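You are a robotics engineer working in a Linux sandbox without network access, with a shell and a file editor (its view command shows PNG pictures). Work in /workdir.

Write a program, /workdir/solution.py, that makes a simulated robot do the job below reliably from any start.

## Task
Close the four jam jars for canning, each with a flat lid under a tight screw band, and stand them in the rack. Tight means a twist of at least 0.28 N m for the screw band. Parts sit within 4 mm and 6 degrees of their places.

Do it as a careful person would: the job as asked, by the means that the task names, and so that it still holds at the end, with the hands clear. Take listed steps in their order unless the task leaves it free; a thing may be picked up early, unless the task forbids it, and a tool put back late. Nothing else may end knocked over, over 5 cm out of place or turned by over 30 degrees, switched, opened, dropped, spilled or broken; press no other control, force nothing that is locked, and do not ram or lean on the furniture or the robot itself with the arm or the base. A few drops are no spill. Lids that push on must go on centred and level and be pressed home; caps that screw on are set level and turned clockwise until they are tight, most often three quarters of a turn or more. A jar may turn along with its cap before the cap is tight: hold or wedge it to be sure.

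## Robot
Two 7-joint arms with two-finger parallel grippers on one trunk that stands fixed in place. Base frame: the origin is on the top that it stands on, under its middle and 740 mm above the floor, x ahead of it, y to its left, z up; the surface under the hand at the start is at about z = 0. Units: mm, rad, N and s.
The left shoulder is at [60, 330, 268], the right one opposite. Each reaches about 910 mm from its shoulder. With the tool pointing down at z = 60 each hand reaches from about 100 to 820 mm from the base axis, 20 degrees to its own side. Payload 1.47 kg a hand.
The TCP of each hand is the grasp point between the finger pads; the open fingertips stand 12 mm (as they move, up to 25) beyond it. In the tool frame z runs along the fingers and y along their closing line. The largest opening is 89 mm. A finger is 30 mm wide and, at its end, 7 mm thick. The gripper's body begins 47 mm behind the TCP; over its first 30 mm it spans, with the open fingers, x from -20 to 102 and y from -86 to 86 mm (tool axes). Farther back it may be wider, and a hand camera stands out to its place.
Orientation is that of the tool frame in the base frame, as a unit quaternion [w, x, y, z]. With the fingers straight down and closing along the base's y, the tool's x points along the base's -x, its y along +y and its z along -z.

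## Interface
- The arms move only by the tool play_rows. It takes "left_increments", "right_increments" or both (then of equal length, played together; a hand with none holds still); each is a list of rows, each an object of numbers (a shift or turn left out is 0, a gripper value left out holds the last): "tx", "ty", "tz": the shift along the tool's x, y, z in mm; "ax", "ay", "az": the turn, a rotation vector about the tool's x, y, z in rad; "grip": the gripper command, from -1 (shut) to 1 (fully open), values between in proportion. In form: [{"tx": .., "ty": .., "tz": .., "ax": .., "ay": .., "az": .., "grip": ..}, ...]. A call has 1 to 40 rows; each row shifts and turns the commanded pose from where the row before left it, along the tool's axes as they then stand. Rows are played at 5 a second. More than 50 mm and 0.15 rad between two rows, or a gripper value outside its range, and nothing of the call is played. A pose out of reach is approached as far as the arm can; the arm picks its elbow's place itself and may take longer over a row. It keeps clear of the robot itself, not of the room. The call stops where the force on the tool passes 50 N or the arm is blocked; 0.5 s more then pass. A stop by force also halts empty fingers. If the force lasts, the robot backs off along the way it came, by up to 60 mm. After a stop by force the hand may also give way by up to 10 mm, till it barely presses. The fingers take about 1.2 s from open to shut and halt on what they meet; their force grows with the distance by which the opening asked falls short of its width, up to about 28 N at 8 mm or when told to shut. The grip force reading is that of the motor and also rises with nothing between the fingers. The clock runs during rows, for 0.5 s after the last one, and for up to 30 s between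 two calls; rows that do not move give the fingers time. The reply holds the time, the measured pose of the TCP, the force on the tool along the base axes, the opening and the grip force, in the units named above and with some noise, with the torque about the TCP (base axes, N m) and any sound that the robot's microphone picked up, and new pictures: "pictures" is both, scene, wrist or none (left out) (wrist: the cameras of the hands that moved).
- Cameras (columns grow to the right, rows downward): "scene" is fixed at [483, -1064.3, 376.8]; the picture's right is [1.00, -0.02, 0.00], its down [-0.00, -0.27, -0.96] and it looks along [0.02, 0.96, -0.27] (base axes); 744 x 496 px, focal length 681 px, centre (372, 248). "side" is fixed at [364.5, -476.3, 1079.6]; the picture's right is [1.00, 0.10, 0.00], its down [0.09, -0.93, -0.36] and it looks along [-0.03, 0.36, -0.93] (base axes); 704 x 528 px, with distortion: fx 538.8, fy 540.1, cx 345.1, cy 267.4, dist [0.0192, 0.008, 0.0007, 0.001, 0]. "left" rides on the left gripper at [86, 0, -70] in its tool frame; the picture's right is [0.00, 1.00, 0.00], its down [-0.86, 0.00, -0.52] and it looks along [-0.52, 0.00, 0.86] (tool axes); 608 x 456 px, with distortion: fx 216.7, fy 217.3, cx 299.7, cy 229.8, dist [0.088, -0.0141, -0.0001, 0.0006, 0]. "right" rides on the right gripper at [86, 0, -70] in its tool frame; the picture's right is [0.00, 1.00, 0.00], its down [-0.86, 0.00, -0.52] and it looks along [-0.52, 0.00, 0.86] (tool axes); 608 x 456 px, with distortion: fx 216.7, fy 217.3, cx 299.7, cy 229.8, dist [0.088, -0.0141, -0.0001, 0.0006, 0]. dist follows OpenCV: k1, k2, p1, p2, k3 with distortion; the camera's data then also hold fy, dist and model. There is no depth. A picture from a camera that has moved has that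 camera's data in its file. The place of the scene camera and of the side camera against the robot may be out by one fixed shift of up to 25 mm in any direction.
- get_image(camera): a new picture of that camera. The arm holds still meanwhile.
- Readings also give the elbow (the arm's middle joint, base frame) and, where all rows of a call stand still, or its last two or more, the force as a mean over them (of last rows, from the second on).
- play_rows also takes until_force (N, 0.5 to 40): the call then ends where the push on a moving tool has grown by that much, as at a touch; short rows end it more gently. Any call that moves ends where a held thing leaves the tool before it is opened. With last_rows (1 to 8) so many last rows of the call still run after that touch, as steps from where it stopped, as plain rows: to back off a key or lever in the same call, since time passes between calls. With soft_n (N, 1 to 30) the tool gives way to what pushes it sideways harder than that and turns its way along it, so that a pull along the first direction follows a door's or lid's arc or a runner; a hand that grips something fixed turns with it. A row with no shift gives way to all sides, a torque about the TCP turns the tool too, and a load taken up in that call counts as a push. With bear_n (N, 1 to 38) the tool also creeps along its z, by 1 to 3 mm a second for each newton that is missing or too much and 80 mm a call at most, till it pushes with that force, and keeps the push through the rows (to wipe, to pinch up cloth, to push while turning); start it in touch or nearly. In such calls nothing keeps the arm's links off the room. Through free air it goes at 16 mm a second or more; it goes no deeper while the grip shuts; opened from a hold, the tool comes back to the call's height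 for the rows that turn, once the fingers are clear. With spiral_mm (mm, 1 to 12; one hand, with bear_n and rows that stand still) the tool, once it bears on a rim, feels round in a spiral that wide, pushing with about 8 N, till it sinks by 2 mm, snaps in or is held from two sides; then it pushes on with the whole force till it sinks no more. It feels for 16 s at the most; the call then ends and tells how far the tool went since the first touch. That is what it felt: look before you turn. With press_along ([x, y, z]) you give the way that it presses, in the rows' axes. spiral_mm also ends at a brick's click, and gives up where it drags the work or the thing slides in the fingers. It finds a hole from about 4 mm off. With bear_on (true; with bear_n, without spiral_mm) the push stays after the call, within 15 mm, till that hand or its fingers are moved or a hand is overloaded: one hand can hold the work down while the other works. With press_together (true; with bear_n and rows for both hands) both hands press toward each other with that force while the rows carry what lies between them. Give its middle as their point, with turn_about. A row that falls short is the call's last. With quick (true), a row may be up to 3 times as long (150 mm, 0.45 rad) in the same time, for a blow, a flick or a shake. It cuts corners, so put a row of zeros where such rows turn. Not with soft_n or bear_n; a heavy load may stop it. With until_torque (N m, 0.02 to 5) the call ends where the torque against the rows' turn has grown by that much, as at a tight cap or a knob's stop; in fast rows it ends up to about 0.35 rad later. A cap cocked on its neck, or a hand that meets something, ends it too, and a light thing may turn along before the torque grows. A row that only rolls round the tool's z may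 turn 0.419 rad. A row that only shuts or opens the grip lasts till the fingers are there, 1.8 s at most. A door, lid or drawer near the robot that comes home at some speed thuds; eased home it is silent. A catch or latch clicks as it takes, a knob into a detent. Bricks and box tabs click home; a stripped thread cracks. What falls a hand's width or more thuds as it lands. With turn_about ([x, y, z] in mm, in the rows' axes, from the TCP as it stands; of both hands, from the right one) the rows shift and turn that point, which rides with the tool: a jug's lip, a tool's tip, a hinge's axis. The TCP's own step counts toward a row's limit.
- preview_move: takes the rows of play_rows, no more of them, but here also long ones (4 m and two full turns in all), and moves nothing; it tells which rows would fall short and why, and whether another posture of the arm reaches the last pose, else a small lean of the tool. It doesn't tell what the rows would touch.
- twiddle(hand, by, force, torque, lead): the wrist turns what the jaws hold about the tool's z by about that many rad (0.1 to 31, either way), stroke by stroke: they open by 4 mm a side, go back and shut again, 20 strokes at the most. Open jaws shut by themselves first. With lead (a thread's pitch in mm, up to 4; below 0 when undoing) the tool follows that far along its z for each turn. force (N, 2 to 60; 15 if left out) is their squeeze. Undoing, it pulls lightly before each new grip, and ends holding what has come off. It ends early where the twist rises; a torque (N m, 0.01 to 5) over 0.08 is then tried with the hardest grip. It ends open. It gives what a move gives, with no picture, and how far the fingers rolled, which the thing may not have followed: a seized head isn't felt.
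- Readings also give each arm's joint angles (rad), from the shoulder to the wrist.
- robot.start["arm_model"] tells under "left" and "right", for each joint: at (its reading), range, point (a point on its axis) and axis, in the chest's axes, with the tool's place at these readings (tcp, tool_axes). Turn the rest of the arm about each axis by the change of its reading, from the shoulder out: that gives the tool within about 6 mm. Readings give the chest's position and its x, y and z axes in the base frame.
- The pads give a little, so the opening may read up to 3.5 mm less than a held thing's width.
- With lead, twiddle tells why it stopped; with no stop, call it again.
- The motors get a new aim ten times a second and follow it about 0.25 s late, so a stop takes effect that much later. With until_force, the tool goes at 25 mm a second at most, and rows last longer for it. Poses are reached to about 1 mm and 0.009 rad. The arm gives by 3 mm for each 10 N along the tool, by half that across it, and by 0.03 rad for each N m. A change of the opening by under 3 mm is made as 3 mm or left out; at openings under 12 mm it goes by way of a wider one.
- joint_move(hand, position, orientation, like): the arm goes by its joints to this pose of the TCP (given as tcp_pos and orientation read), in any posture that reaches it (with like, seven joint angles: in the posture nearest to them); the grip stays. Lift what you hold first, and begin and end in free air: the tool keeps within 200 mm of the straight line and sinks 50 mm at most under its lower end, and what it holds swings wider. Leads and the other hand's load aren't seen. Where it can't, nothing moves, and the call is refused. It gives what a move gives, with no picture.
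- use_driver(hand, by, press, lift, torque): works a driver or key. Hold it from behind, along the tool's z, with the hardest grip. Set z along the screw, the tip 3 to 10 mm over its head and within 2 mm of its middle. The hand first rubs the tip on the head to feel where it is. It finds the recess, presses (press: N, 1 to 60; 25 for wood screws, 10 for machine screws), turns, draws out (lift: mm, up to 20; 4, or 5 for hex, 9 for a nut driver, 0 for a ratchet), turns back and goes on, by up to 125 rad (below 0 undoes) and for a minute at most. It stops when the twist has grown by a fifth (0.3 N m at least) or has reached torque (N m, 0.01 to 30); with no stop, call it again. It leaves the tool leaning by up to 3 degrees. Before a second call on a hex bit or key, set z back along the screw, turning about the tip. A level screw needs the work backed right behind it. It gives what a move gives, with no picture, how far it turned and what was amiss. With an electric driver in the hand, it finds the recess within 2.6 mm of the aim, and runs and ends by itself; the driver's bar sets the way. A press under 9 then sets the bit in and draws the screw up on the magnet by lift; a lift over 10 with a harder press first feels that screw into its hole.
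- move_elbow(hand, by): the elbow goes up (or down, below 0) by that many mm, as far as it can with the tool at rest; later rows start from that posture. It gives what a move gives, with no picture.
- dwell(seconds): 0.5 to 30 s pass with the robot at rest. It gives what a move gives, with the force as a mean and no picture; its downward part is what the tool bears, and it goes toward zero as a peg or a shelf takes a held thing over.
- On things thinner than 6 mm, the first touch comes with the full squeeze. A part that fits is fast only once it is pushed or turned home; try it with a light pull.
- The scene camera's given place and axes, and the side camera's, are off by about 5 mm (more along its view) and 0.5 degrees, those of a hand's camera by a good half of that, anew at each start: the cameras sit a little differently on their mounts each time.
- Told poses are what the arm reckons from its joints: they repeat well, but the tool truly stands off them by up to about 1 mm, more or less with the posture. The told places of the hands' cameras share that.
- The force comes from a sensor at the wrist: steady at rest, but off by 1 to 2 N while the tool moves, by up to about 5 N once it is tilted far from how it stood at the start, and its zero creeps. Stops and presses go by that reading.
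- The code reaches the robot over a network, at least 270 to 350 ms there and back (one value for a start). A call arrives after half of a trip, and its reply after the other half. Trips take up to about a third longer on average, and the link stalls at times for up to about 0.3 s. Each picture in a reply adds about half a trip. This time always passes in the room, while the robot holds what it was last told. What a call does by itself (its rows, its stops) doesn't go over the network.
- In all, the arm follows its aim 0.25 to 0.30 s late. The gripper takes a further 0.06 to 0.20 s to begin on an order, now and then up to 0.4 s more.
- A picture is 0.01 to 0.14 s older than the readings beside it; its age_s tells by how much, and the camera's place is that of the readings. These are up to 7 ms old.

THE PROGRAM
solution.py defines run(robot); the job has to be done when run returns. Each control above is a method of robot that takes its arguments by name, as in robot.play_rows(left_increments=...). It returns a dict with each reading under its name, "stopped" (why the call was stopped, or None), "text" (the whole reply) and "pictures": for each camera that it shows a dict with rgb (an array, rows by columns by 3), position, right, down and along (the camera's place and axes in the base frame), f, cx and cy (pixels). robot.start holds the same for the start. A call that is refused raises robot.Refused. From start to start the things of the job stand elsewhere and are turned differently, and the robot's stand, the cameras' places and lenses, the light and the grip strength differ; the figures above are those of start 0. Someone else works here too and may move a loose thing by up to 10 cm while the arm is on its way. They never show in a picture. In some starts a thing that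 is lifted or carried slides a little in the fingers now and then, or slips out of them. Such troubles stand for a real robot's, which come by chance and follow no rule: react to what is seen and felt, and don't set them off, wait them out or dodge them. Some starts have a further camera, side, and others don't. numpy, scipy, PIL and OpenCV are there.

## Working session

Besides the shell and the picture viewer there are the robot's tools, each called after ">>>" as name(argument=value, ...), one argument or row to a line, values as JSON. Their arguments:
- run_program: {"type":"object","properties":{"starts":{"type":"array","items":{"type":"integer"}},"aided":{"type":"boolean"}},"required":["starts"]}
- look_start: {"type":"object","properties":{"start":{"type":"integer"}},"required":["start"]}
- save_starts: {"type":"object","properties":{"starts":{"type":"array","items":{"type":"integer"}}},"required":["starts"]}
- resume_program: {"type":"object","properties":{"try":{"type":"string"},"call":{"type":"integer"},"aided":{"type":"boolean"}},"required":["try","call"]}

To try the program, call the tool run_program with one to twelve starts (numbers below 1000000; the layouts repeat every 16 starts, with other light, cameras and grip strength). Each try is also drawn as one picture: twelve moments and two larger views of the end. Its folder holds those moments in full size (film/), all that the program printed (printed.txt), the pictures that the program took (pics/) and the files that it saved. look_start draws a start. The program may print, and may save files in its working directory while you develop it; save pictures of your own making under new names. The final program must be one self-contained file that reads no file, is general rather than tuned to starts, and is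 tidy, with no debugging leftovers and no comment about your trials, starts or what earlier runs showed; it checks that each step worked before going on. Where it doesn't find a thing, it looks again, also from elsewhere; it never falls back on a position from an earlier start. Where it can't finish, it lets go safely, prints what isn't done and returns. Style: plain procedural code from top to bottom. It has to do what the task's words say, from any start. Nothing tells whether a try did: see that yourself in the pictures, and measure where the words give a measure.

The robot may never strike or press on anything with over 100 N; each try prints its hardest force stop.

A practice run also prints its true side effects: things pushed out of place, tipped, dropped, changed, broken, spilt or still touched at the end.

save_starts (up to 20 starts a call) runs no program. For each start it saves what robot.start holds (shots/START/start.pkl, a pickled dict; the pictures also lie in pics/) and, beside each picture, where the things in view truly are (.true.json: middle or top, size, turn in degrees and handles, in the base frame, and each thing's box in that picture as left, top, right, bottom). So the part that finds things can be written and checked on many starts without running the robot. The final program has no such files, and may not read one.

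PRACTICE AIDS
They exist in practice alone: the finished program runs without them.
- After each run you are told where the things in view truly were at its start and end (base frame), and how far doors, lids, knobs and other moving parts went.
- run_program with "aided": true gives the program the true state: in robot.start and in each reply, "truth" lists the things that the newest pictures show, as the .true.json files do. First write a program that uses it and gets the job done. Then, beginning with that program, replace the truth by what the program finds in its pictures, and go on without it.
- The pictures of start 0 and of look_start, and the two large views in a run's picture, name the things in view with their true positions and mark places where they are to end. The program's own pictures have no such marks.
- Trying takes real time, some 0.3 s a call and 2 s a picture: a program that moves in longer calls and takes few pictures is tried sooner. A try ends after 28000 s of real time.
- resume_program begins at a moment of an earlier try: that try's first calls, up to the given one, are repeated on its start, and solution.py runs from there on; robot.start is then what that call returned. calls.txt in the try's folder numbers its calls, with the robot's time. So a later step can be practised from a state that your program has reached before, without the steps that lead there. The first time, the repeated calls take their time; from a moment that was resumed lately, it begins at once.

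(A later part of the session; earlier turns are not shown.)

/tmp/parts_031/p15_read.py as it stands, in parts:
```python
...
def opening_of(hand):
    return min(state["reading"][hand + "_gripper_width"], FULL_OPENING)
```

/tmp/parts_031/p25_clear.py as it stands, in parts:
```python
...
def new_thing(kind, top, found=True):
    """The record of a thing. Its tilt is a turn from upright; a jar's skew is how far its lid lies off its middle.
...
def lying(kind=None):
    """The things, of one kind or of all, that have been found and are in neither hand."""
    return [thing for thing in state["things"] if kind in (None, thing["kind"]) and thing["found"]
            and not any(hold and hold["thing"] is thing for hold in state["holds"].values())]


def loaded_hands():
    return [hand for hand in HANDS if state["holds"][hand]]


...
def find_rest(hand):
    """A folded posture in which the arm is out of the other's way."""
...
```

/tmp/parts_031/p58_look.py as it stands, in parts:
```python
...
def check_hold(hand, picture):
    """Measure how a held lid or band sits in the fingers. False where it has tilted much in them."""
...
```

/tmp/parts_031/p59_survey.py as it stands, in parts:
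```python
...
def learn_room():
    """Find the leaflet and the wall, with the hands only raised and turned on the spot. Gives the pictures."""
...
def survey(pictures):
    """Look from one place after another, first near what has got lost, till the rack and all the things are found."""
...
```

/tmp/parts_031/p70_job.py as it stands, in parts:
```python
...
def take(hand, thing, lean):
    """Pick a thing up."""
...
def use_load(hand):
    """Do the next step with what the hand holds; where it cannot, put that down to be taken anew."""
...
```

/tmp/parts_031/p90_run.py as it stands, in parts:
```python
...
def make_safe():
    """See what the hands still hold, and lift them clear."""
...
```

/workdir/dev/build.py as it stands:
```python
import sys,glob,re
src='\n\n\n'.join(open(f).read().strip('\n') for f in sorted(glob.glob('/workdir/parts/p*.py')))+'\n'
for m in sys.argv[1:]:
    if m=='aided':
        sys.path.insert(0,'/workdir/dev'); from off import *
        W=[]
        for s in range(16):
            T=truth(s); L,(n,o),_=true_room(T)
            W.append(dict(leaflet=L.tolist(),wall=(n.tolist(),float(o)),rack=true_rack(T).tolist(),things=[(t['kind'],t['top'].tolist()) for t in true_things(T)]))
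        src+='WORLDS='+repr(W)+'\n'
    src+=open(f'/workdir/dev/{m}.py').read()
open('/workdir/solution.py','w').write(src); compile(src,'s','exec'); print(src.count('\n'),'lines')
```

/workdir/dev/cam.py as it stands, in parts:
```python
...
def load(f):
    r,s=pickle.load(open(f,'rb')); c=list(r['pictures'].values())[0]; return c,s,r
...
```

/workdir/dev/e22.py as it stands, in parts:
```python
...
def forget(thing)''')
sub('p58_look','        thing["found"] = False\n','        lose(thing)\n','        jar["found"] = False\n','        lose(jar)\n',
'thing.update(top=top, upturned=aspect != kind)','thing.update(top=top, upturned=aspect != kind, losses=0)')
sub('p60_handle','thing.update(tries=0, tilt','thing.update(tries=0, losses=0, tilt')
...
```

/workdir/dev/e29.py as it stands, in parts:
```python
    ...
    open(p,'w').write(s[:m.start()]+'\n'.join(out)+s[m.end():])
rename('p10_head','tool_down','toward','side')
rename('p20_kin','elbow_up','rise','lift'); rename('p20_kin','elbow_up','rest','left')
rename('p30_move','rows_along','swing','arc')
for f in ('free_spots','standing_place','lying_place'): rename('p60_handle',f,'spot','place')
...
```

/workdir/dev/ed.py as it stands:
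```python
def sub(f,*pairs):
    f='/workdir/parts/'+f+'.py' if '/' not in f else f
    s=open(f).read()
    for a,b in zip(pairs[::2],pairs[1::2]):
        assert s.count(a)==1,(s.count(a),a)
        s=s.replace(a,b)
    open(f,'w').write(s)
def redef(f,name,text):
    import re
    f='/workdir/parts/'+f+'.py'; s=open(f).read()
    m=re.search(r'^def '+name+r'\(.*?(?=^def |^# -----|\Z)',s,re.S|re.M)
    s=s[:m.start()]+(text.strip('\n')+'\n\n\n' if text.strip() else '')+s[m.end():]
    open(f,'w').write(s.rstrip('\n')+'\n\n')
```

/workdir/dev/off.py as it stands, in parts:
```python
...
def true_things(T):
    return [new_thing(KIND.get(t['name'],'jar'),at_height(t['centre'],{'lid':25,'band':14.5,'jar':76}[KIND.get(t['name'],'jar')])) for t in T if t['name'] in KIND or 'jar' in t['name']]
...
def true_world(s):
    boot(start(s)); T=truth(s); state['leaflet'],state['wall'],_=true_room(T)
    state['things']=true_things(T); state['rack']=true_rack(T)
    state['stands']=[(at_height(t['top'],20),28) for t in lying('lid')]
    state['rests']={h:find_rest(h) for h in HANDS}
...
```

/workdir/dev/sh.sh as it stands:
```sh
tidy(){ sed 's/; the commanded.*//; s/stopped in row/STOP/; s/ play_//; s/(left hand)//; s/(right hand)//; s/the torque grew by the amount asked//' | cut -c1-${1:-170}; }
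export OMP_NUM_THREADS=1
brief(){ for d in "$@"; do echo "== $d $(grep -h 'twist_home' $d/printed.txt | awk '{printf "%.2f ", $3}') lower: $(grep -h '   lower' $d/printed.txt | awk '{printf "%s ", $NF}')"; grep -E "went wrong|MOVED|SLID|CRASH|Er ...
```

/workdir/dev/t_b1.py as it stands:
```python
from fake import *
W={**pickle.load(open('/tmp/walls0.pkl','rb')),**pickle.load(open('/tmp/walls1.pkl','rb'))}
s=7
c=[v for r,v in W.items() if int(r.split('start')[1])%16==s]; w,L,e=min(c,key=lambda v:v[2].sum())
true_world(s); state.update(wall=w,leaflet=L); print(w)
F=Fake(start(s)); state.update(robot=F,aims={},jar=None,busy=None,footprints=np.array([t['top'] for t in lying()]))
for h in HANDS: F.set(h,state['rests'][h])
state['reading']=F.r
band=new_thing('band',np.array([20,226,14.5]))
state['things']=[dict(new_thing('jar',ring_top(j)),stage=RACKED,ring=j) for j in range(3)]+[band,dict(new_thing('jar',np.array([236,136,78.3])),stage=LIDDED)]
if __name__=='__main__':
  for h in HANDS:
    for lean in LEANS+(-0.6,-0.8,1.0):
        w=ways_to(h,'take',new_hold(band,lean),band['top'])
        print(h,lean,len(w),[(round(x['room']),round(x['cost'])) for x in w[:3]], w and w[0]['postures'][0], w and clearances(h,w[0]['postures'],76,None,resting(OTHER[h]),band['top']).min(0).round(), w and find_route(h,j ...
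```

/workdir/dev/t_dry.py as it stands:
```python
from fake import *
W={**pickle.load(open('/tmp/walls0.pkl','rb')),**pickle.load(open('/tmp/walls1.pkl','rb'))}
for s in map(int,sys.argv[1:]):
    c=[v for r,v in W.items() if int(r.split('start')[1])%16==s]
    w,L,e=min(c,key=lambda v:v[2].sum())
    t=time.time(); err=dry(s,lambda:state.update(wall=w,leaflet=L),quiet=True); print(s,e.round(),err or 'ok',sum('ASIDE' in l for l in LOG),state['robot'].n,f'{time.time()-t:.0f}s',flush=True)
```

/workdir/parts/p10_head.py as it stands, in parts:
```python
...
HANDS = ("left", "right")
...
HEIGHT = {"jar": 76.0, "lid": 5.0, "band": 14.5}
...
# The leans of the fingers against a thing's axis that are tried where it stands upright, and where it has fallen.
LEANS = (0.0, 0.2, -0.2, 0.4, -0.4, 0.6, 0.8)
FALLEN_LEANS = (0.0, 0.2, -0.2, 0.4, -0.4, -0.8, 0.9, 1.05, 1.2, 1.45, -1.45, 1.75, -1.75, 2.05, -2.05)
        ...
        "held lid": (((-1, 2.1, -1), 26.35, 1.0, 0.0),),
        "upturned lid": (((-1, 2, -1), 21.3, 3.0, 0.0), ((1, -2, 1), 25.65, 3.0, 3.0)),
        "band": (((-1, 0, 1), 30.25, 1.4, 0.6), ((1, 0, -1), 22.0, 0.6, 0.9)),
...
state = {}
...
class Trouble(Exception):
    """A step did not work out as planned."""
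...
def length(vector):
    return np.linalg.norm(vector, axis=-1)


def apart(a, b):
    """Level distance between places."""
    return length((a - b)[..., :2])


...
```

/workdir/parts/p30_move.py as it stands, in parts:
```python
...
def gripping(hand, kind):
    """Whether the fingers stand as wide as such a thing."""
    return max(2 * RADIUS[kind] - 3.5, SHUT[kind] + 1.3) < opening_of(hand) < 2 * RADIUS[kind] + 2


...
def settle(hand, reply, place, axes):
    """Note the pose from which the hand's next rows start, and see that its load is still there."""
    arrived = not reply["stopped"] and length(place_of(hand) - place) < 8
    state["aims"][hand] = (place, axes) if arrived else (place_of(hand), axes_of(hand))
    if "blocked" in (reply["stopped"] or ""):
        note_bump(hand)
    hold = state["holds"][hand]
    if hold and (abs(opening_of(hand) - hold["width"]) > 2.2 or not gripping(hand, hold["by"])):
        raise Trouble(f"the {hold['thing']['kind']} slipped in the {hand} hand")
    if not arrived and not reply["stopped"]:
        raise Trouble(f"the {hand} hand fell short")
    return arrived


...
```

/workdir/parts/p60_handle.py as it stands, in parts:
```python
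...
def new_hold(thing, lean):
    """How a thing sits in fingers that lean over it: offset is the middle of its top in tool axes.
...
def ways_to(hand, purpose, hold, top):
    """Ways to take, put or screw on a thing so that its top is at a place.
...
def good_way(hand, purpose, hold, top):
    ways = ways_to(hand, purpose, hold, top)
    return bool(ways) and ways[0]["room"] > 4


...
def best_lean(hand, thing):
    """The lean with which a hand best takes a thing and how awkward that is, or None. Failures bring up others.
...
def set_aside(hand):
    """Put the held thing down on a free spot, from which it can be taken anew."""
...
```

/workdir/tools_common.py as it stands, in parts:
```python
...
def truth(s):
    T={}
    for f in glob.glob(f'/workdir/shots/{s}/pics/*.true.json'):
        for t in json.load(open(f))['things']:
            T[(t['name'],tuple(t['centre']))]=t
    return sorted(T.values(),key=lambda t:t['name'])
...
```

```bash
cd /workdir/dev; export OMP_NUM_THREADS=1; python - <<'E'
import glob,re,numpy as np
for f in sorted(glob.glob('/workdir/runs/0[123]*/printed.txt')):
    if not re.search('/0(11|13|14|20|22|23|25|28|29)_',f): continue
    s=open(f).read(); out=[]
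    for m in re.finditer(r'MOVED (\w+) \[([^\]]*)\] \[([^\]]*)\]',s):
        a,b=(np.array(x.split(),float) for x in m.groups()[1:]); d=np.linalg.norm(a-b)
        if d>30: out.append(f'{m.group(1)} {a[:2].round()}->{b[:2].round()} {d:.0f}')
    if out: print(f.split('/')[-2],*out)
E
cat > t_b2.py <<'E'
from fake import *
kind=sys.argv[1]
P=[]
for s in range(16): P+=[t['top'] for t in true_things(truth(s)) if t['kind']==kind]
P=np.array(P); true_world(7); state.update(wall=np.zeros((0,4)),leaflet=np.array([2000,0,0.]),rack=None,things=[],stands=[]); state['rests']={h:find_rest(h) for h in HANDS}
print(kind, sorted(tuple(np.abs(p[:2]*[1,1]).round().astype(int).tolist()) if p[0]>0 else (int(p[0]),abs(int(p[1]))) for p in P if p[0]<160))
ys=np.arange(0,400,25)
print('     '+''.join(f'{y:7d}' for y in ys))
for x in range(-200,175,25):
    row=''
    for y in ys:
        p=np.array([x,y,HEIGHT[kind]],float)
        if min(apart(P,p).min(),apart(P*[1,-1,1],p).min())>100 or length(p[:2])<85 or apart(p,np.array([60,330,0]))<95: row+='      .'; continue
        t=new_thing(kind,p); state['things']=[t]
        def best(leans):
            b=0
            for l in leans:
                for h in HANDS:
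                    w=ways_to(h,'take',new_hold(t,l),p); b=max(b,w[0]['room'] if w else 0)
                    if b>10: return b
            return b
        a=best(LEANS); row+=f'{a:7.0f}' if a>10 else f'{a:4.0f}/{best((-0.5,-0.6,-0.7)):2.0f}'
    print(f'{x:5d}'+row,flush=True)
E
(python t_b2.py band > /tmp/a.txt 2>&1 & python t_b2.py jar > /tmp/b.txt 2>&1; wait); cat /tmp/a.txt /tmp/b.txt
```

```text
011_start60 band [437. 438.]->[504. 468.] 73
013_start66 band [402. 199.]->[479. 162.] 85
013_start70 jar [ -95. -196.]->[ -15. -206.] 80
013_start77 band [  21. -124.]->[ -22. -190.] 79
014_start87 band [ 674. -422.]->[ 620. -477.] 77
014_start92 band [438. 439.]->[483. 497.] 74
020_start102 jar [ -95. -195.]->[ -26. -210.] 70
020_start109 jar [497. 210.]->[515. 264.] 57
020_start99 jar [ 479. -348.]->[ 498. -259.] 91
022_start122 band [440. 514.]->[382. 553.] 70
023_start131 band [ 71. 176.]->[ 44. 127.] 56
023_start139 band [209. -31.]->[276.  34.] 94
025_start144 band [ 256. -103.]->[ 167. -128.] 92
025_start146 band [628. 493.]->[699. 494.] 71
028_start163 band [ 140. -220.]->[  77. -197.] 67
029_start176 band [ 595. -416.]->[ 517. -462.] 91
band [(-11, 119), (-4, 199), (-2, 206), (1, 213), (4, 154), (17, 96), (21, 124), (23, 165), (59, 148), (71, 176), (72, 197), (82, 120), (95, 180), (102, 183), (110, 199), (141, 219), (143, 175), (145, 229), (147, 247), (150, 72)]
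           0     25     50     75    100    125    150    175    200    225    250    275    300    325    350    375
 -200      .      .      .      .      .      .      .      .      .      .      .      .      .      .      .      .
 -175      .      .      .      .      .      .      .      .      .      .      .      .      .      .      .      .
 -150      .      .      .      .      .      .      .      .      .      .      .      .      .      .      .      .
 -125      .      .      .      .      .      .      .      .      .      .      .      .      .      .      .      .
 -100      .      .      .     11     16     19     28     25     17     11      .      .      .      .      .      .
  -75      .      .   0/ 0     13     19     12     26     16     27     22     10     11      .      .      .      .
  -50      .      .      .     14     14     16     21     35     24     12     11     14      .      .      .      .
  -25      .      .      .      .     15     12     13     30     17     10   9/13   0/ 0      .      .      .      .
    0      .      .      .      .     16     17     35     22     13     12   0/ 0      .      .      .      .      .
   25      .      .      .      .     26     14     35     20     14   3/10      .      .      .      .      .      .
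   50      .      .      .     11     14     15     34     17     11   1/ 5      .      .      .      .      .      .
   75      .      .   5/ 5     11     21     16     34     17     11   5/ 6      .      .      .      .      .      .
  100     12     10     13     15     28     20     35     21     15     11      .      .      .      .      .      .
  125     10     11     20     21     37     17     36     22     13     15   2/ 3      .      .      .      .      .
  150     26     25     35     25     13     31     12     33     19     14     12   4/ 5      .      .      .      .
jar [(-95, 195), (-57, 145), (59, 86), (80, 121), (94, 192), (141, 212), (146, 66)]
           0     25     50     75    100    125    150    175    200    225    250    275    300    325    350    375
 -200      .      .      .      .      .      .      .      .      .      .      .      .      .      .      .      .
 -175      .      .      .      .      .      .     39     31     25     19     15      .      .      .      .      .
 -150      .      .      .      .      .     37     29     21     14     31     28     24      .      .      .      .
 -125      .      .      .     15     28     29     20     11     29     22     17     13      .      .      .      .
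 -100      .      .      .     15     21     21     11     27     19     12     20     18      .      .      .      .
  -75      .      .   6/ 9     12     17     13     26     19     12     14     18     12      .      .      .      .
  -50      .      .      .     17     13     19     21     14     27     12     13     16      .      .      .      .
  -25      .      .      .      .     12     20     16     27     15     14     10      .      .      .      .      .
    0      .      .      .      .     15     20     14     26     16     10      .      .      .      .      .      .
   25      .      .      .      .     13     20     27     19     14   7/11      .      .      .      .      .      .
   50      .      .      .     21     15     19     27     16     10   6/ 6      .      .      .      .      .      .
   75      .      .     11     14     17     21     27     16     11   7/ 7      .      .      .      .      .      .
  100     11     15     11     18     21     23     27     20     15   8/12      .      .      .      .      .      .
  125     18     17     21     22     10     10     14     27     16     12   4/ 4      .      .      .      .      .
  150     29     32     36     26     14     18     19     27     18     15     10   6/ 6      .      .      .      .
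```

```bash
cd /workdir/dev; export OMP_NUM_THREADS=1; cat > e30.py <<'E'
from ed import *
sub('p10_head','LEANS = (0.0, 0.2, -0.2, 0.4, -0.4, 0.6, 0.8)','LEANS = (0.0, 0.2, -0.2, 0.4, -0.4, 0.6, -0.6, 0.8)')
E
python e30.py; cat > neg.py <<'E'

def work():
    global free_spots
    make_safe()
    survey([] if state["rests"] else learn_room())
    if DEV.get("again"): return
    DEV["again"]=1
    _fs=free_spots
    for kind,hand,to in (("band","left",(20,226)),("band","right",(50,-218)),("jar","left",(28,222)),("lid","right",None)):
        try:
            sh=state["arms"][hand]["shoulder"]
            t=next(t for t in sorted(lying(kind),key=lambda t:apart(t["top"],sh)) if good_way(hand,"take",new_hold(t,-0.6),t["top"]))
            take(hand,t,-0.6)
            if to: free_spots=lambda:[np.array([*to,0.])]+_fs()*(not good_way(hand,"put",state["holds"][hand],np.array([*to,HEIGHT[kind]])))
            use_load(hand); free_spots=_fs
            if to:
                print("LEAN",best_lean(hand,t)); take(hand,t,best_lean(hand,t)[0]); set_aside(hand)
        except (Trouble,StopIteration,TypeError) as e:
            print("TESTFAIL",kind,repr(e)); free_spots=_fs; make_safe()
            for h in loaded_hands(): set_aside(h)
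E
python build.py log neg; cat > t_b3.py <<'E'
from t_b1 import *
for kind,hand,to in (("band","left",(20,226)),("band","right",(50,-218)),("jar","left",(28,222))):
    t=new_thing(kind,np.array([*to,HEIGHT[kind]])); state['things']=[]
    for p in ('put','take'): w=ways_to(hand,p,new_hold(t,-0.6),t['top']); print(kind,p,w and w[0]['room'])
E
python t_b3.py
```

```text
2155 lines
[[  0.71   0.7    0.   563.64]
 [  0.71   0.7    0.   563.64]
 [  0.7    0.71   0.   559.98]]
band put []
band take 11.037270549785887
band put []
band take 10.955192793924653
jar put []
jar take 13.475185829617615
```

```bash
cd /workdir/dev; cat >> neg.py <<'E'
_ways_to=ways_to
def ways_to(hand,purpose,hold,top): return _ways_to(hand,"take" if top[0]<60 else purpose,hold,top)
E
python build.py log neg
```

```text
2157 lines
```

>>> run_program(
  starts=[9,5,12],
  aided=true,
)

```text
start 9: the program ran to its end; ended at 316 s after 166 calls; force stops 0; side effects: none; picture: runs/032_start9/film.png
truly, at the start (base frame, mm): canning rack middle [449.0, 193.0, 27.0], turned 43.0 degrees; strawberry jam jar middle [325.0, 315.0, 38.0], turned -94.0 degrees; flat lid middle [628.0, 348.0, 22.0], turned -135.0 degrees; strawberry jam jar middle [376.0, -12.0, 38.0], turned 27.0 degrees; flat lid middle [218.0, -62.0, 22.0], turned -135.0 degrees; strawberry jam jar middle [413.0, 519.0, 38.0], turned -180.0 degrees; flat lid middle [560.0, 416.0, 22.0], turned -135.0 degrees; strawberry jam jar middle [266.0, 11.0, 38.0], turned 121.0 degrees; flat lid middle [150.0, 6.0, 22.0], turned -135.0 degrees; screw band middle [699.0, 299.0, 7.0], turned -119.0 degrees; screw band middle [223.0, 115.0, 7.0], turned 164.0 degrees; screw band middle [562.0, 517.0, 7.0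], turned 177.0 degrees; screw band middle [82.0, -120.0, 7.0], turned 96.0 degrees; leaflet middle [646.0, -42.0, 133.0], turned -127.0 degrees
truly, at the end (base frame, mm): canning rack middle [449.0, 193.0, 27.0], turned 43.0 degrees; strawberry jam jar middle [269.0, 119.0, 38.0], turned -35.0 degrees; flat lid middle [628.0, 348.0, 22.0], turned -135.0 degrees; strawberry jam jar middle [376.0, -12.0, 38.0], turned 27.0 degrees; flat lid middle [269.0, 120.0, 76.0], turned -12.0 degrees; strawberry jam jar middle [413.0, 519.0, 38.0], turned -180.0 degrees; flat lid middle [560.0, 416.0, 22.0], turned -135.0 degrees; strawberry jam jar middle [266.0, 11.0, 38.0], turned 121.0 degrees; flat lid middle [150.0, 6.0, 22.0], turned -135.0 degrees; screw band middle [699.0, 299.0, 7.0], turned -119.0 degrees; screw band middle [315.0, -120.0, 7.0], turned 41.0 degrees; screw band middle [562.0, 517.0, 7.0], turned 177.0 degrees; screw band middle [55.0, -189.0, 7.0], turned 97.0 degrees; leaflet middle [646.0, -42.0, 133.0], turned -127.0 degrees

start 5: the program ran to its end; ended at 393 s after 205 calls; force stops 0; side effects: none; picture: runs/032_start5/film.png
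truly, at the start (base frame, mm): canning rack middle [298.0, -126.0, 27.0], turned -37.0 degrees; strawberry jam jar middle [274.0, 163.0, 38.0], turned 56.0 degrees; flat lid middle [182.0, 98.0, 22.0], turned -45.0 degrees; strawberry jam jar middle [447.0, -54.0, 38.0], turned -122.0 degrees; flat lid middle [592.0, -313.0, 22.0], turned -45.0 degrees; strawberry jam jar middle [80.0, 121.0, 38.0], turned -156.0 degrees; flat lid middle [115.0, 30.0, 22.0], turned -45.0 degrees; strawberry jam jar middle [484.0, -216.0, 38.0], turned 88.0 degrees; flat lid middle [525.0, -381.0, 22.0], turned -45.0 degrees; screw band middle [360.0, 26.0, 7.0], turned 26.0 degrees; screw band middle [708.0, -342.0, 7.0], turned 7.0 degrees; screw band middle [249.0, 326.0, 7.0], turned 135.0 degrees; screw band middle [607.0, -499.0, 7.0], turned 171.0 degrees; leaflet middle [553.0, 131.0, 133.0], turned -52.0 degrees
truly, at the end (base frame, mm): canning rack middle [298.0, -126.0, 27.0], turned -37.0 degrees; strawberry jam jar middle [274.0, 163.0, 38.0], turned 56.0 degrees; flat lid middle [182.0, 98.0, 22.0], turned -45.0 degrees; strawberry jam jar middle [447.0, -54.0, 38.0], turned -122.0 degrees; flat lid middle [592.0, -313.0, 22.0], turned -45.0 degrees; strawberry jam jar middle [526.0, -122.0, 38.0], turned -33.0 degrees; flat lid middle [274.0, 163.0, 76.0], turned 24.0 degrees; strawberry jam jar middle [484.0, -216.0, 38.0], turned 88.0 degrees; flat lid middle [525.0, -381.0, 22.0], turned -45.0 degrees; screw band middle [360.0, 26.0, 7.0], turned 26.0 degrees; screw band middle [708.0, -342.0, 7.0], turned 7.0 degrees; screw band middle [270.0, 60.0, 7.0], turned -81.0 degrees; screw band middle [607.0, -499.0, 7.0], turned 171.0 degrees; leaflet middle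 [553.0, 131.0, 133.0], turned -52.0 degrees

start 12: the program ran to its end; ended at 386 s after 210 calls; force stops 0; side effects: none; picture: runs/032_start12/film.png
truly, at the start (base frame, mm): canning rack middle [295.0, 284.0, 27.0], turned -154.0 degrees; strawberry jam jar middle [506.0, 247.0, 38.0], turned 57.0 degrees; flat lid middle [592.0, 313.0, 22.0], turned -135.0 degrees; strawberry jam jar middle [393.0, 115.0, 38.0], turned -60.0 degrees; flat lid middle [182.0, -98.0, 22.0], turned -135.0 degrees; strawberry jam jar middle [608.0, 490.0, 38.0], turned 60.0 degrees; flat lid middle [525.0, 381.0, 22.0], turned -135.0 degrees; strawberry jam jar middle [236.0, 64.0, 38.0], turned -34.0 degrees; flat lid middle [115.0, -30.0, 22.0], turned -135.0 degrees; screw band middle [436.0, 438.0, 7.0], turned -117.0 degrees; screw band middle [292.0, -180.0, 7.0], turned 90.0 degrees; screw band middle [726.0, 394.0, 7.0], turned 79.0 degrees; screw band middle [110.0, 199.0, 7.0], turned 141.0 degrees; leaflet middle [569.0, -34.0, 133.0], turned -144.0 degrees
truly, at the end (base frame, mm): canning rack middle [295.0, 284.0, 27.0], turned -154.0 degrees; strawberry jam jar middle [506.0, 247.0, 38.0], turned 57.0 degrees; flat lid middle [592.0, 313.0, 22.0], turned -135.0 degrees; strawberry jam jar middle [393.0, 115.0, 38.0], turned -60.0 degrees; flat lid middle [256.0, -41.0, 2.0], turned 95.0 degrees; strawberry jam jar middle [608.0, 490.0, 38.0], turned 60.0 degrees; flat lid middle [525.0, 381.0, 22.0], turned -135.0 degrees; strawberry jam jar middle [207.0, 35.0, 38.0], turned -41.0 degrees; flat lid middle [115.0, -30.0, 22.0], turned -135.0 degrees; screw band middle [436.0, 438.0, 7.0], turned -117.0 degrees; screw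 band middle [295.0, -115.0, 7.0], turned 86.0 degrees; screw band middle [726.0, 394.0, 7.0], turned 79.0 degrees; screw band middle [329.0, 12.0, 7.0], turned 133.0 degrees; leaflet middle [569.0, -34.0, 133.0], turned -144.0 degrees
```

```bash
cd /workdir; source dev/sh.sh; for d in runs/032_*; do echo == $d; sed -n '/^TAKE/,$p' $d/printed.txt | grep -E "^[A-Z]|^   [a-zA-Z]|REFUSED|PREVIEW|blocked" | grep -v "^MAKE_SAFE" | sed 's/(real.*//; s/array//g' | tidy 175 | uniq | head -48; done
```

```text
== runs/032_start12
TAKE left band[110.  198.   14.5] -0.6 
   pin band [110.  198.2  14.5] by [0.  0.2 0. ] [('band', [110.0, 199.0, 7.0], 0, 141.0)]
SET_ASIDE left 
   SLID [ 0.7 -0.6 16.5] by [-2.2 -0.6  2.2] lean -0.611 [('band', ([ 6.9, -0.5, 20.7]), 0, 113.0)]
   lower [ 20.  226.   14.5] -> -0.7
LEAN (-0.6, np.float64(2.0101191446161337))
TAKE left band[ 19.6 225.4  14.5] -0.6 
   pin band [ 18.4 223.7  14.5] by [-1.2 -1.7  0. ] [('band', [18.0, 224.0, 7.0], 0, 113.0)]
SET_ASIDE left 
   hold [ 0.5  0.  15.6] by [-2.1  0.   1.3] lean -0.619 [('band', ([ 5.7, -0.4, 20.6]), 0, 133.0)]
   lower [330.   15.   14.5] -> 0.2
TAKE right band[ 293.  -180.    14.5] -0.6 
   pin band [ 292.3 -179.4   14.5] by [-0.7  0.6  0. ] [('band', [292.0, -180.0, 7.0], 0, 90.0)]
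TROUBLE in take the fingers missed the band
TESTFAIL band Trouble('the fingers missed the band')
TAKE left jar[239.  63.  76.] -0.6 
   pin jar [236.8  61.9  76. ] by [-2.2 -1.1  0. ] [('jar', [236.0, 64.0, 38.0], 0, -34.0)]
SET_ASIDE left 
   lower [ 28. 222.  76.] -> 0.4
LEAN (-0.6, np.float64(1.2))
TAKE left jar[ 27.6 222.4  76. ] -0.6 
   pin jar [ 27.9 217.7  76. ] by [ 0.3 -4.8  0. ] [('jar', [28.0, 224.0, 38.0], 0, -71.0)]
SET_ASIDE left 
   lower [210.  30.  76.] -> 0.7
TAKE right lid[182. -96.  25.] -0.6 
   pin lid [182.6 -97.8  25. ] by [ 0.6 -1.8  0. ] [('lid', [182.0, -98.0, 22.0], 0, -135.0)]
PUT_LID right jar[209.9  30.3  76. ] 
   SLID [ 5.1  0.5 12.2] by [ 3.6  0.5 -2.5] lean -0.600 [('lid', ([ 2.5,  0.7, 16.6]), 0, -103.0)]
   pin jar [208.8  36.2  76. ] by [-1.   5.9  0. ] [('jar', [208.0, 36.0, 38.0], 0, -41.0)]
   MOVED band [ 292.3 -179.4   14.5] [ 295.8 -116.2   14.5] [('band', [295.0, -115.0, 7.0], 0, 86.0)]
   NOTCALM
   hold [ 6.4  0.9 11.4] by [ 1.3  0.4 -0.9] lean -0.600 [('lid', ([ 2.6, -0.2, 16.9]), 0, -102.0)]
   pin jar [208.9  36.2  76. ] by [ 0.1 -0.   0. ] [('jar', [208.0, 36.0, 38.0], 0, -41.0)]
   lower [208.9  36.2  78.3] -> 9.0
   SIDE [0.92, -0.39] torque [-0.03, -0.07, 0.04] [-0.1, -0.6, 2.7]
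   hold [ 7.4 -0.  10.7] by [ 1.  -0.9 -0.7] lean -0.600 [('lid', ([ 3.5, -0.7, 17. ]), 0, -102.0)]
   pin jar [208.8  36.3  76. ] by [-0.1  0.1  0. ] [('jar', [208.0, 35.0, 38.0], 0, -41.0)]
   lower [207.9  36.7  78.3] -> 11.4
   SIDE [0.75, 0.5] torque [0.02, -0.03, 0.01] [0.5, 0.1, 0.6]
   hold [ 7.4 -0.  10.7] by [0. 0. 0.] lean -0.600 [('lid', ([ 2.7, -0.3, 16.3]), 0, -102.0)]
   pin jar [208.4  35.7  76. ] by [-0.4 -0.6  0. ] [('jar', [207.0, 35.0, 38.0], 0, -42.0)]
   lower [207.   35.4  78.3] -> 10.4
   SIDE [0.97, -0.24] torque [-0.01, -0.04, 0.01] [-0.4, -0.6, 3.0]
   hold [ 6.6  0.7 11.2] by [-0.8  0.8  0.6] lean -0.600 [('lid', ([ 3.1,  0.5, 16.4]), 0, -102.0)]
   pin jar [208.3  35.7  76. ] by [-0.1  0.   0. ] [('jar', [207.0, 35.0, 38.0], 0, -41.0)]
   lower [206.4  35.8  78.3] -> 11.7
   SIDE [0.83, -0.55] torque [-0.04, -0.06, -0.03] [-0.5, -0.8, 3.0]
TROUBLE in put_lid the lid does not go down onto its jar
== runs/032_start5
TAKE left band[248.  324.   14.5] -0.6 
   pin band [248.3 325.8  14.5] by [0.3 1.8 0. ] [('band', [249.0, 326.0, 7.0], 0, 135.0)]
SET_ASIDE left 
   hold [ 1.3  0.1 16.4] by [-1.5  0.1  1.6] lean -0.611 [('band', ([ 7.2,  0.4, 20.4]), 0, -30.0)]
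   lower [ 20.  226.   14.5] -> -0.8
LEAN (-0.6, np.float64(3.2993626196210197))
TAKE left band[ 19.9 225.4  14.5] -0.6 
   pin band [ 19.1 223.5  14.5] by [-0.8 -1.9  0. ] [('band', [20.0, 224.0, 7.0], 0, -30.0)]
SET_ASIDE left 
   hold [ 2.6 -0.  14.1] by [0. 0. 0.] lean -0.600 [('band', ([ 7.2,  0.2, 20.2]), 0, -82.0)]
   lower [270.   60.   14.5] -> 0.2
TAKE right band[269.1  59.   14.5] -0.6 
   pin band [270.   59.1  14.5] by [0.9 0.  0. ] [('band', [270.0, 59.0, 7.0], 0, -82.0)]
SET_ASIDE right 
   hold [ 0.8  0.8 15.3] by [-1.4  0.8  0.8] lean -0.620 [('band', ([ 7.8,  0.4, 20.3]), 0, 145.0)]
   lower [  50.  -218.    14.5] -> 0.5
LEAN (-0.6, np.float64(1.7514549154255694))
TAKE right band[  50.4 -217.8   14.5] -0.6 
   pin band [  50.4 -216.2   14.5] by [-0.   1.6  0. ] [('band', [50.0, -215.0, 7.0], 0, 145.0)]
SET_ASIDE right 
   hold [ 2.5 -0.  14.7] by [0. 0. 0.] lean -0.600 [('band', ([ 7.3, -0.1, 20.9]), 0, -81.0)]
   lower [270.   60.   14.5] -> 0.0
TAKE left jar[ 86. 120.  76.] -0.6 
   pin jar [ 79.7 120.4  76. ] by [-6.3  0.4  0. ] [('jar', [80.0, 121.0, 38.0], 0, -156.0)]
SET_ASIDE left 
   lower [ 28. 222.  76.] -> 0.3
LEAN (-0.6, np.float64(1.2))
TAKE left jar[ 28.3 221.8  76. ] -0.6 
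   pin jar [ 28.  220.8  76. ] by [-0.3 -1.1  0. ] [('jar', [28.0, 222.0, 38.0], 0, 126.0)]
SET_ASIDE left 
   lower [ 525. -120.   76.] -> 0.9
TAKE right lid[116.  30.  25.] -0.6 
   pin lid [114.6  29.1  25. ] by [-1.4 -0.9  0. ] [('lid', [115.0, 30.0, 22.0], 0, -45.0)]
PUT_LID right jar[272. 162.  76.] 
   hold [ 2.5 -0.  14.8] by [0. 0. 0.] lean -0.600 [('lid', ([ 2.4, -0.3, 17.1]), 1, 24.0)]
   pin jar [274.8 163.7  76. ] by [2.8 1.7 0. ] [('jar', [274.0, 163.0, 38.0], 0, 56.0)]
   lower [274.8 163.7  78.3] -> -0.0
   pin jar [274.4 161.8  78.3] by [-0.3 -1.9  0. ] [('jar', [274.0, 163.0, 38.0], 0, 56.0), ('lid', [274.0, 163.0, 76.0], 0, 24.0)]
Not done: 4 of the jars are not closed tight and standing in the rack.
END real 393
== runs/032_start9
TAKE left band[224.  114.   14.5] -0.6 
   pin band [223.9 114.4  14.5] by [-0.1  0.4  0. ] [('band', [223.0, 115.0, 7.0], 0, 164.0)]
SET_ASIDE left 
   hold [ 2.8  0.1 14.1] by [ 0.2  0.1 -0.5] lean -0.604 [('band', ([ 7.5,  0. , 19.8]), 0, -22.0)]
   lower [ 20.  226.   14.5] -> 0.5
LEAN (-0.6, np.float64(2.0453053084824213))
TAKE left band[ 19.9 225.7  14.5] -0.6 
   pin band [ 19.5 224.2  14.5] by [-0.3 -1.6  0. ] [('band', [20.0, 225.0, 7.0], 0, -22.0)]
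SET_ASIDE left 
   hold [ 2.4  0.  14.2] by [0. 0. 0.] lean -0.600 [('band', ([ 5.4,  0.3, 20.9]), 2, 41.0)]
   MOVED jar [377. -12.  76.] [372.6 -25.2  76. ] [('jar', [376.0, -12.0, 38.0], 0, 27.0)]
   NOTCALM
   hold [ 2.4  0.  14.2] by [0. 0. 0.] lean -0.600 [('band', ([ 5.4,  0.3, 20.9]), 2, 41.0)]
   lower [ 315.  -120.    14.5] -> 1.0
TAKE right band[  83.  -120.    14.5] -0.6 
   pin band [  81.4 -119.1   14.5] by [-1.6  0.9  0. ] [('band', [82.0, -120.0, 7.0], 0, 96.0)]
TROUBLE in take the fingers met something above the band
TESTFAIL band Trouble('the fingers met something above the band')
TAKE left jar[329. 315.  76.] -0.6 
   pin jar [327.6 313.9  76. ] by [-1.4 -1.1  0. ] [('jar', [325.0, 315.0, 38.0], 0, -94.0)]
SET_ASIDE left 
   lower [ 28. 222.  76.] -> 1.0
LEAN (-0.6, np.float64(1.2))
TAKE left jar[ 28.3 221.9  76. ] -0.6 
   pin jar [ 28.6 221.4  76. ] by [ 0.3 -0.5  0. ] [('jar', [29.0, 224.0, 38.0], 0, 166.0)]
SET_ASIDE left 
   lower [270. 120.  76.] -> 0.4
TAKE right lid[218. -63.  25.] -0.6 
   pin lid [218.  -60.7  25. ] by [0.  2.3 0. ] [('lid', [218.0, -62.0, 22.0], 0, -135.0)]
PUT_LID right jar[270.2 120.5  76. ] 
   hold [ 1.6 -0.  15.4] by [0. 0. 0.] lean -0.600 [('lid', ([ 4.6, -0.3, 16.1]), 0, -10.0)]
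   pin jar [269.6 119.7  76. ] by [-0.5 -0.7  0. ] [('jar', [269.0, 119.0, 38.0], 0, -35.0)]
   lower [269.6 119.7  78.3] -> 1.2
   pin jar [269.5 119.   78.3] by [-0.2 -0.7  0. ] [('jar', [269.0, 119.0, 38.0], 0, -35.0), ('lid', [269.0, 120.0, 76.0], 0, -12.0)]
Not done: 4 of the jars are not closed tight and standing in the rack.
END real 324
```

```bash
cd /workdir/dev; awk '$2>690 && $2<890 {printf "%s:%s:%s ", $1,$2,substr($4,1,4)}' ../runs/031_start199/calls.txt | fold -w 200; echo; python - <<'E'
import json,glob,numpy as np
for f in sorted(glob.glob('/workdir/runs/031_start199/pics/*.json')):
    n=int(f.split('/')[-1][:3])
    if 350<n<460: d=json.load(open(f)); print(f.split('/')[-1],np.round(d['position']),np.round(d['along'],2),np.round(d['right'],2))
E
```

```text
346:690.1:dwel 347:691.4:dwel 348:692.6:play 349:694.0:dwel 350:695.3:dwel 351:696.5:play 352:697.9:dwel 353:699.2:dwel 354:700.9:play 355:703.0:play 356:705.1:join 357:706.4:join 358:707.8:join 359:7
09.2:join 360:710.3:join 361:711.4:join 362:712.8:dwel 363:714.7:play 364:716.8:play 365:719.6:join 366:721.5:join 367:722.7:join 368:723.0:get_ 369:726.8:join 370:727.1:get_ 371:730.9:join 372:731.2:
get_ 373:737.4:play 374:741.0:join 375:743.5:join 376:747.9:join 377:748.2:prev 378:748.5:get_ 379:750.2:dwel 380:756.2:play 381:759.0:play 382:761.3:play 383:763.9:play 384:766.2:join 385:768.4:join 
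386:770.5:join 387:772.6:join 388:774.7:join 389:775.9:join 390:777.1:join 391:777.4:prev 392:777.7:get_ 393:780.4:play 394:786.9:play 395:789.6:play 396:791.1:play 397:793.2:play 398:795.0:join 399:7
98.2:join 400:800.6:join 401:803.6:join 402:804.0:prev 403:804.3:get_ 404:806.1:dwel 405:810.0:play 406:812.7:play 407:815.3:play 408:817.4:play 409:819.0:join 410:820.4:join 411:821.8:join 412:822.1:
prev 413:822.5:get_ 414:824.2:dwel 415:826.3:play 416:831.2:play 417:833.7:play 418:835.2:play 419:836.9:play 420:837.3:get_ 421:839.6:play 422:842.3:join 423:845.1:join 424:845.6:prev 425:845.9:get_ 
426:847.7:dwel 427:851.0:play 428:853.7:play 429:855.2:play 430:857.1:play 431:858.6:join 432:859.9:join 433:861.2:join 434:861.6:prev 435:861.9:get_ 436:863.9:dwel 437:865.6:play 438:868.0:play 439:8
70.6:play 440:872.1:play 441:873.6:play 442:873.9:get_ 443:876.3:play 444:879.1:join 445:879.4:prev 446:879.7:get_ 447:881.5:dwel 448:883.9:play 449:889.1:join 
358_right.json [336. -44. 318.] [ 0.51 -0.1  -0.86] [0.2  0.98 0.  ]
417_right.json [ 466. -323.  320.] [ 0.23 -0.46 -0.86] [ 0.89  0.45 -0.  ]
419_right.json [ 590. -414.  320.] [-0.51  0.08 -0.86] [-0.16 -0.99 -0.  ]
422_right.json [ 445. -461.  320.] [ 0.37  0.37 -0.85] [-0.71  0.7  -0.  ]
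428_left.json [ 235. -302.  213.] [ 0.7  -0.56 -0.44] [ 0.5   0.82 -0.26]
443_left.json [244.   1. 309.] [ 0.45  0.2  -0.87] [ 0.41 -0.91  0.  ]
454_right.json [395. 113. 270.] [-0.31 -0.41 -0.86] [ 0.8 -0.6  0. ]
```

```bash
cd /workdir/dev; awk '$2>425 && $2<620 {printf "%s:%s:%s ", $1,$2,substr($4,1,4)}' ../runs/031_start199/calls.txt | fold -w 200; echo; python - <<'E'
import json,glob,numpy as np
for f in sorted(glob.glob('/workdir/runs/031_start199/pics/*.json')):
    n=int(f.split('/')[-1][:3])
    if 215<n<360: d=json.load(open(f)); print(f.split('/')[-1],np.round(d['position']),np.round(d['along'],2),np.round(d['right'],2))
E
```

```text
212:426.8:play 213:429.5:play 214:431.0:play 215:432.7:play 216:433.0:get_ 217:435.7:play 218:438.9:join 219:439.3:prev 220:439.6:get_ 221:441.5:dwel 222:444.7:play 223:447.5:play 224:449.4:play 225:4
51.3:play 226:453.1:join 227:454.5:join 228:455.9:join 229:457.4:join 230:458.9:join 231:460.5:join 232:460.9:prev 233:461.2:get_ 234:463.0:dwel 235:464.8:play 236:467.1:play 237:469.8:play 238:471.2:
play 239:472.7:play 240:473.1:get_ 241:476.6:play 242:478.8:join 243:481.4:join 244:481.8:prev 245:482.1:get_ 246:483.9:dwel 247:487.7:play 248:490.4:play 249:492.9:play 250:494.2:dwel 251:496.7:play 
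252:501.2:play 253:504.5:play 254:507.2:join 255:511.4:join 256:511.7:prev 257:512.1:get_ 258:513.9:dwel 259:517.6:play 260:520.3:play 261:522.5:play 262:524.6:play 263:526.7:join 264:528.6:join 265:5
30.4:join 266:532.3:join 267:532.7:prev 268:533.0:get_ 269:535.4:play 270:540.3:play 271:542.9:play 272:544.4:play 273:546.4:play 274:549.0:join 275:550.6:join 276:550.9:prev 277:551.3:get_ 278:553.2:
dwel 279:557.2:play 280:559.9:play 281:562.1:play 282:564.2:play 283:566.7:join 284:569.0:join 285:570.5:join 286:572.0:join 287:573.6:join 288:575.1:join 289:576.6:join 290:577.0:prev 291:577.4:get_ 
292:579.2:dwel 293:580.9:play 294:583.2:play 295:585.9:play 296:587.0:play 297:592.7:play 298:594.4:play 299:595.8:dwel 300:597.9:play 301:599.4:play 302:603.8:join 303:607.6:join 304:609.6:join 305:6
12.4:join 306:612.7:prev 307:614.2:join 308:615.6:join 309:617.1:join 310:619.3:join 311:619.6:prev 
220_right.json [334. -44. 319.] [ 0.51 -0.1  -0.86] [0.2  0.98 0.  ]
248_right.json [ 415. -131.  270.] [ 0.07 -0.51 -0.86] [ 0.99  0.13 -0.  ]
256_right.json [403. -50. 234.] [ 0.08 -0.52 -0.85] [0.99 0.13 0.  ]
260_right.json [257.  72. 206.] [-0.45 -0.25 -0.86] [ 0.49 -0.87 -0.  ]
274_right.json [ 605. -270.  205.] [-0.51 -0.06 -0.86] [ 0.11 -0.99 -0.  ]
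281_right.json [ 657. -263.  224.] [-0.51 -0.06 -0.86] [ 0.11 -0.99 -0.  ]
287_left.json [121.  76. 165.] [-0.19  0.79 -0.59] [-0.97 -0.23 -0.  ]
300_right.json [ 144. -273.  241.] [-0.   -0.05 -1.  ] [-1.    0.07  0.  ]
312_right.json [346.  56. 242.] [ 0.03  0.04 -1.  ] [ 0.8 -0.6 -0. ]
321_right.json [426. 130. 206.] [-0.4  -0.33 -0.86] [ 0.64 -0.77 -0.  ]
336_right.json [ 548. -245.  205.] [ 0.34 -0.39 -0.86] [0.76 0.65 0.  ]
358_right.json [336. -44. 318.] [ 0.51 -0.1  -0.86] [0.2  0.98 0.  ]
```

```bash
cd /workdir/dev; export OMP_NUM_THREADS=1; cat > e31.py <<'E'
from ed import *
sub('p30_move','''and see that its load is still there."""''','''and see that the loads are still there."""','''    hold = state["holds"][hand]
    if hold and (abs(opening_of(hand) - hold["width"]) > 2.2 or not gripping(hand, hold["by"])):
        raise Trouble(f"the {hold['thing']['kind']} slipped in the {hand} hand")
''','''    for side, hold in state["holds"].items():
        if hold and (abs(opening_of(side) - hold["width"]) > 2.2 or not gripping(side, hold["by"])):
            raise Trouble(f"the {hold['thing']['kind']} slipped in the {side} hand")
''')
sub('p58_look','''    calm = not hold or hold["by"] == "jar" or hold["thing"]["upturned"] or check_hold(hand, picture)
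''','''    top_in_view = hold and hold["by"] != "jar" and hold["lean"] > -0.5 and not hold["thing"]["upturned"]
    calm = not top_in_view or check_hold(hand, picture)
''')
E
python e31.py; python build.py log; (python t_dry.py 0 1 2 3 4 5 6 7 > /tmp/a.txt 2>&1 & python t_dry.py 8 9 10 11 12 13 14 15 > /tmp/b.txt 2>&1; wait); cat /tmp/a.txt /tmp/b.txt | awk '{printf "%s %s %s | ", $1,$5,$6}'; rm -rf /tmp/parts_033; cp -r ../parts /tmp/parts_033
```

```text
2135 lines
0 ok 3 | 1 -19.] ok | 2 ok 2 | 3 ok 2 | 4 ok 4 | 5 ok 2 | 6 ok 3 | 7 ok 2 | 8 -32.] ok | 9 ok 1 | 10 ok 2 | 11 ok 3 | 12 ok 2 | 13 ok 3 | 14 ok 2 | 15 ok 3 |   File "/workdir/dev/e31.py", line 12
    ''')
    ^
SyntaxError: unterminated triple-quoted string literal (detected at line 12)
```

```bash
cd /workdir/dev; export OMP_NUM_THREADS=1; cat > e31.py <<'E'
from ed import *
sub('p30_move','and see that its load is still there.','and see that the loads are still there.','''    hold = state["holds"][hand]
    if hold and (abs(opening_of(hand) - hold["width"]) > 2.2 or not gripping(hand, hold["by"])):
        raise Trouble(f"the {hold['thing']['kind']} slipped in the {hand} hand")
''','''    for side, hold in state["holds"].items():
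        if hold and (abs(opening_of(side) - hold["width"]) > 2.2 or not gripping(side, hold["by"])):
            raise Trouble(f"the {hold['thing']['kind']} slipped in the {side} hand")
''')
sub('p58_look','''    calm = not hold or hold["by"] == "jar" or hold["thing"]["upturned"] or check_hold(hand, picture)
''','''    top_in_view = hold and hold["by"] != "jar" and hold["lean"] > -0.5 and not hold["thing"]["upturned"]
    calm = not top_in_view or check_hold(hand, picture)
''')
E
python e31.py && python build.py log && (python t_dry.py 0 3 > /tmp/a.txt 2>&1 & python t_dry.py 10 12 15 > /tmp/b.txt 2>&1; wait); cat /tmp/a.txt /tmp/b.txt; rm -rf /tmp/parts_033; cp -r ../parts /tmp/parts_033
```

```text
2136 lines
0 [-12. -17. -29.] ok 3 113 31s
3 [-34. -27. -25.] ok 2 129 17s
10 [-20. -30. -39.] ok 2 114 17s
12 [-26. -41. -56.] ok 2 115 17s
15 [-15. -12. -10.] ok 3 134 17s
```

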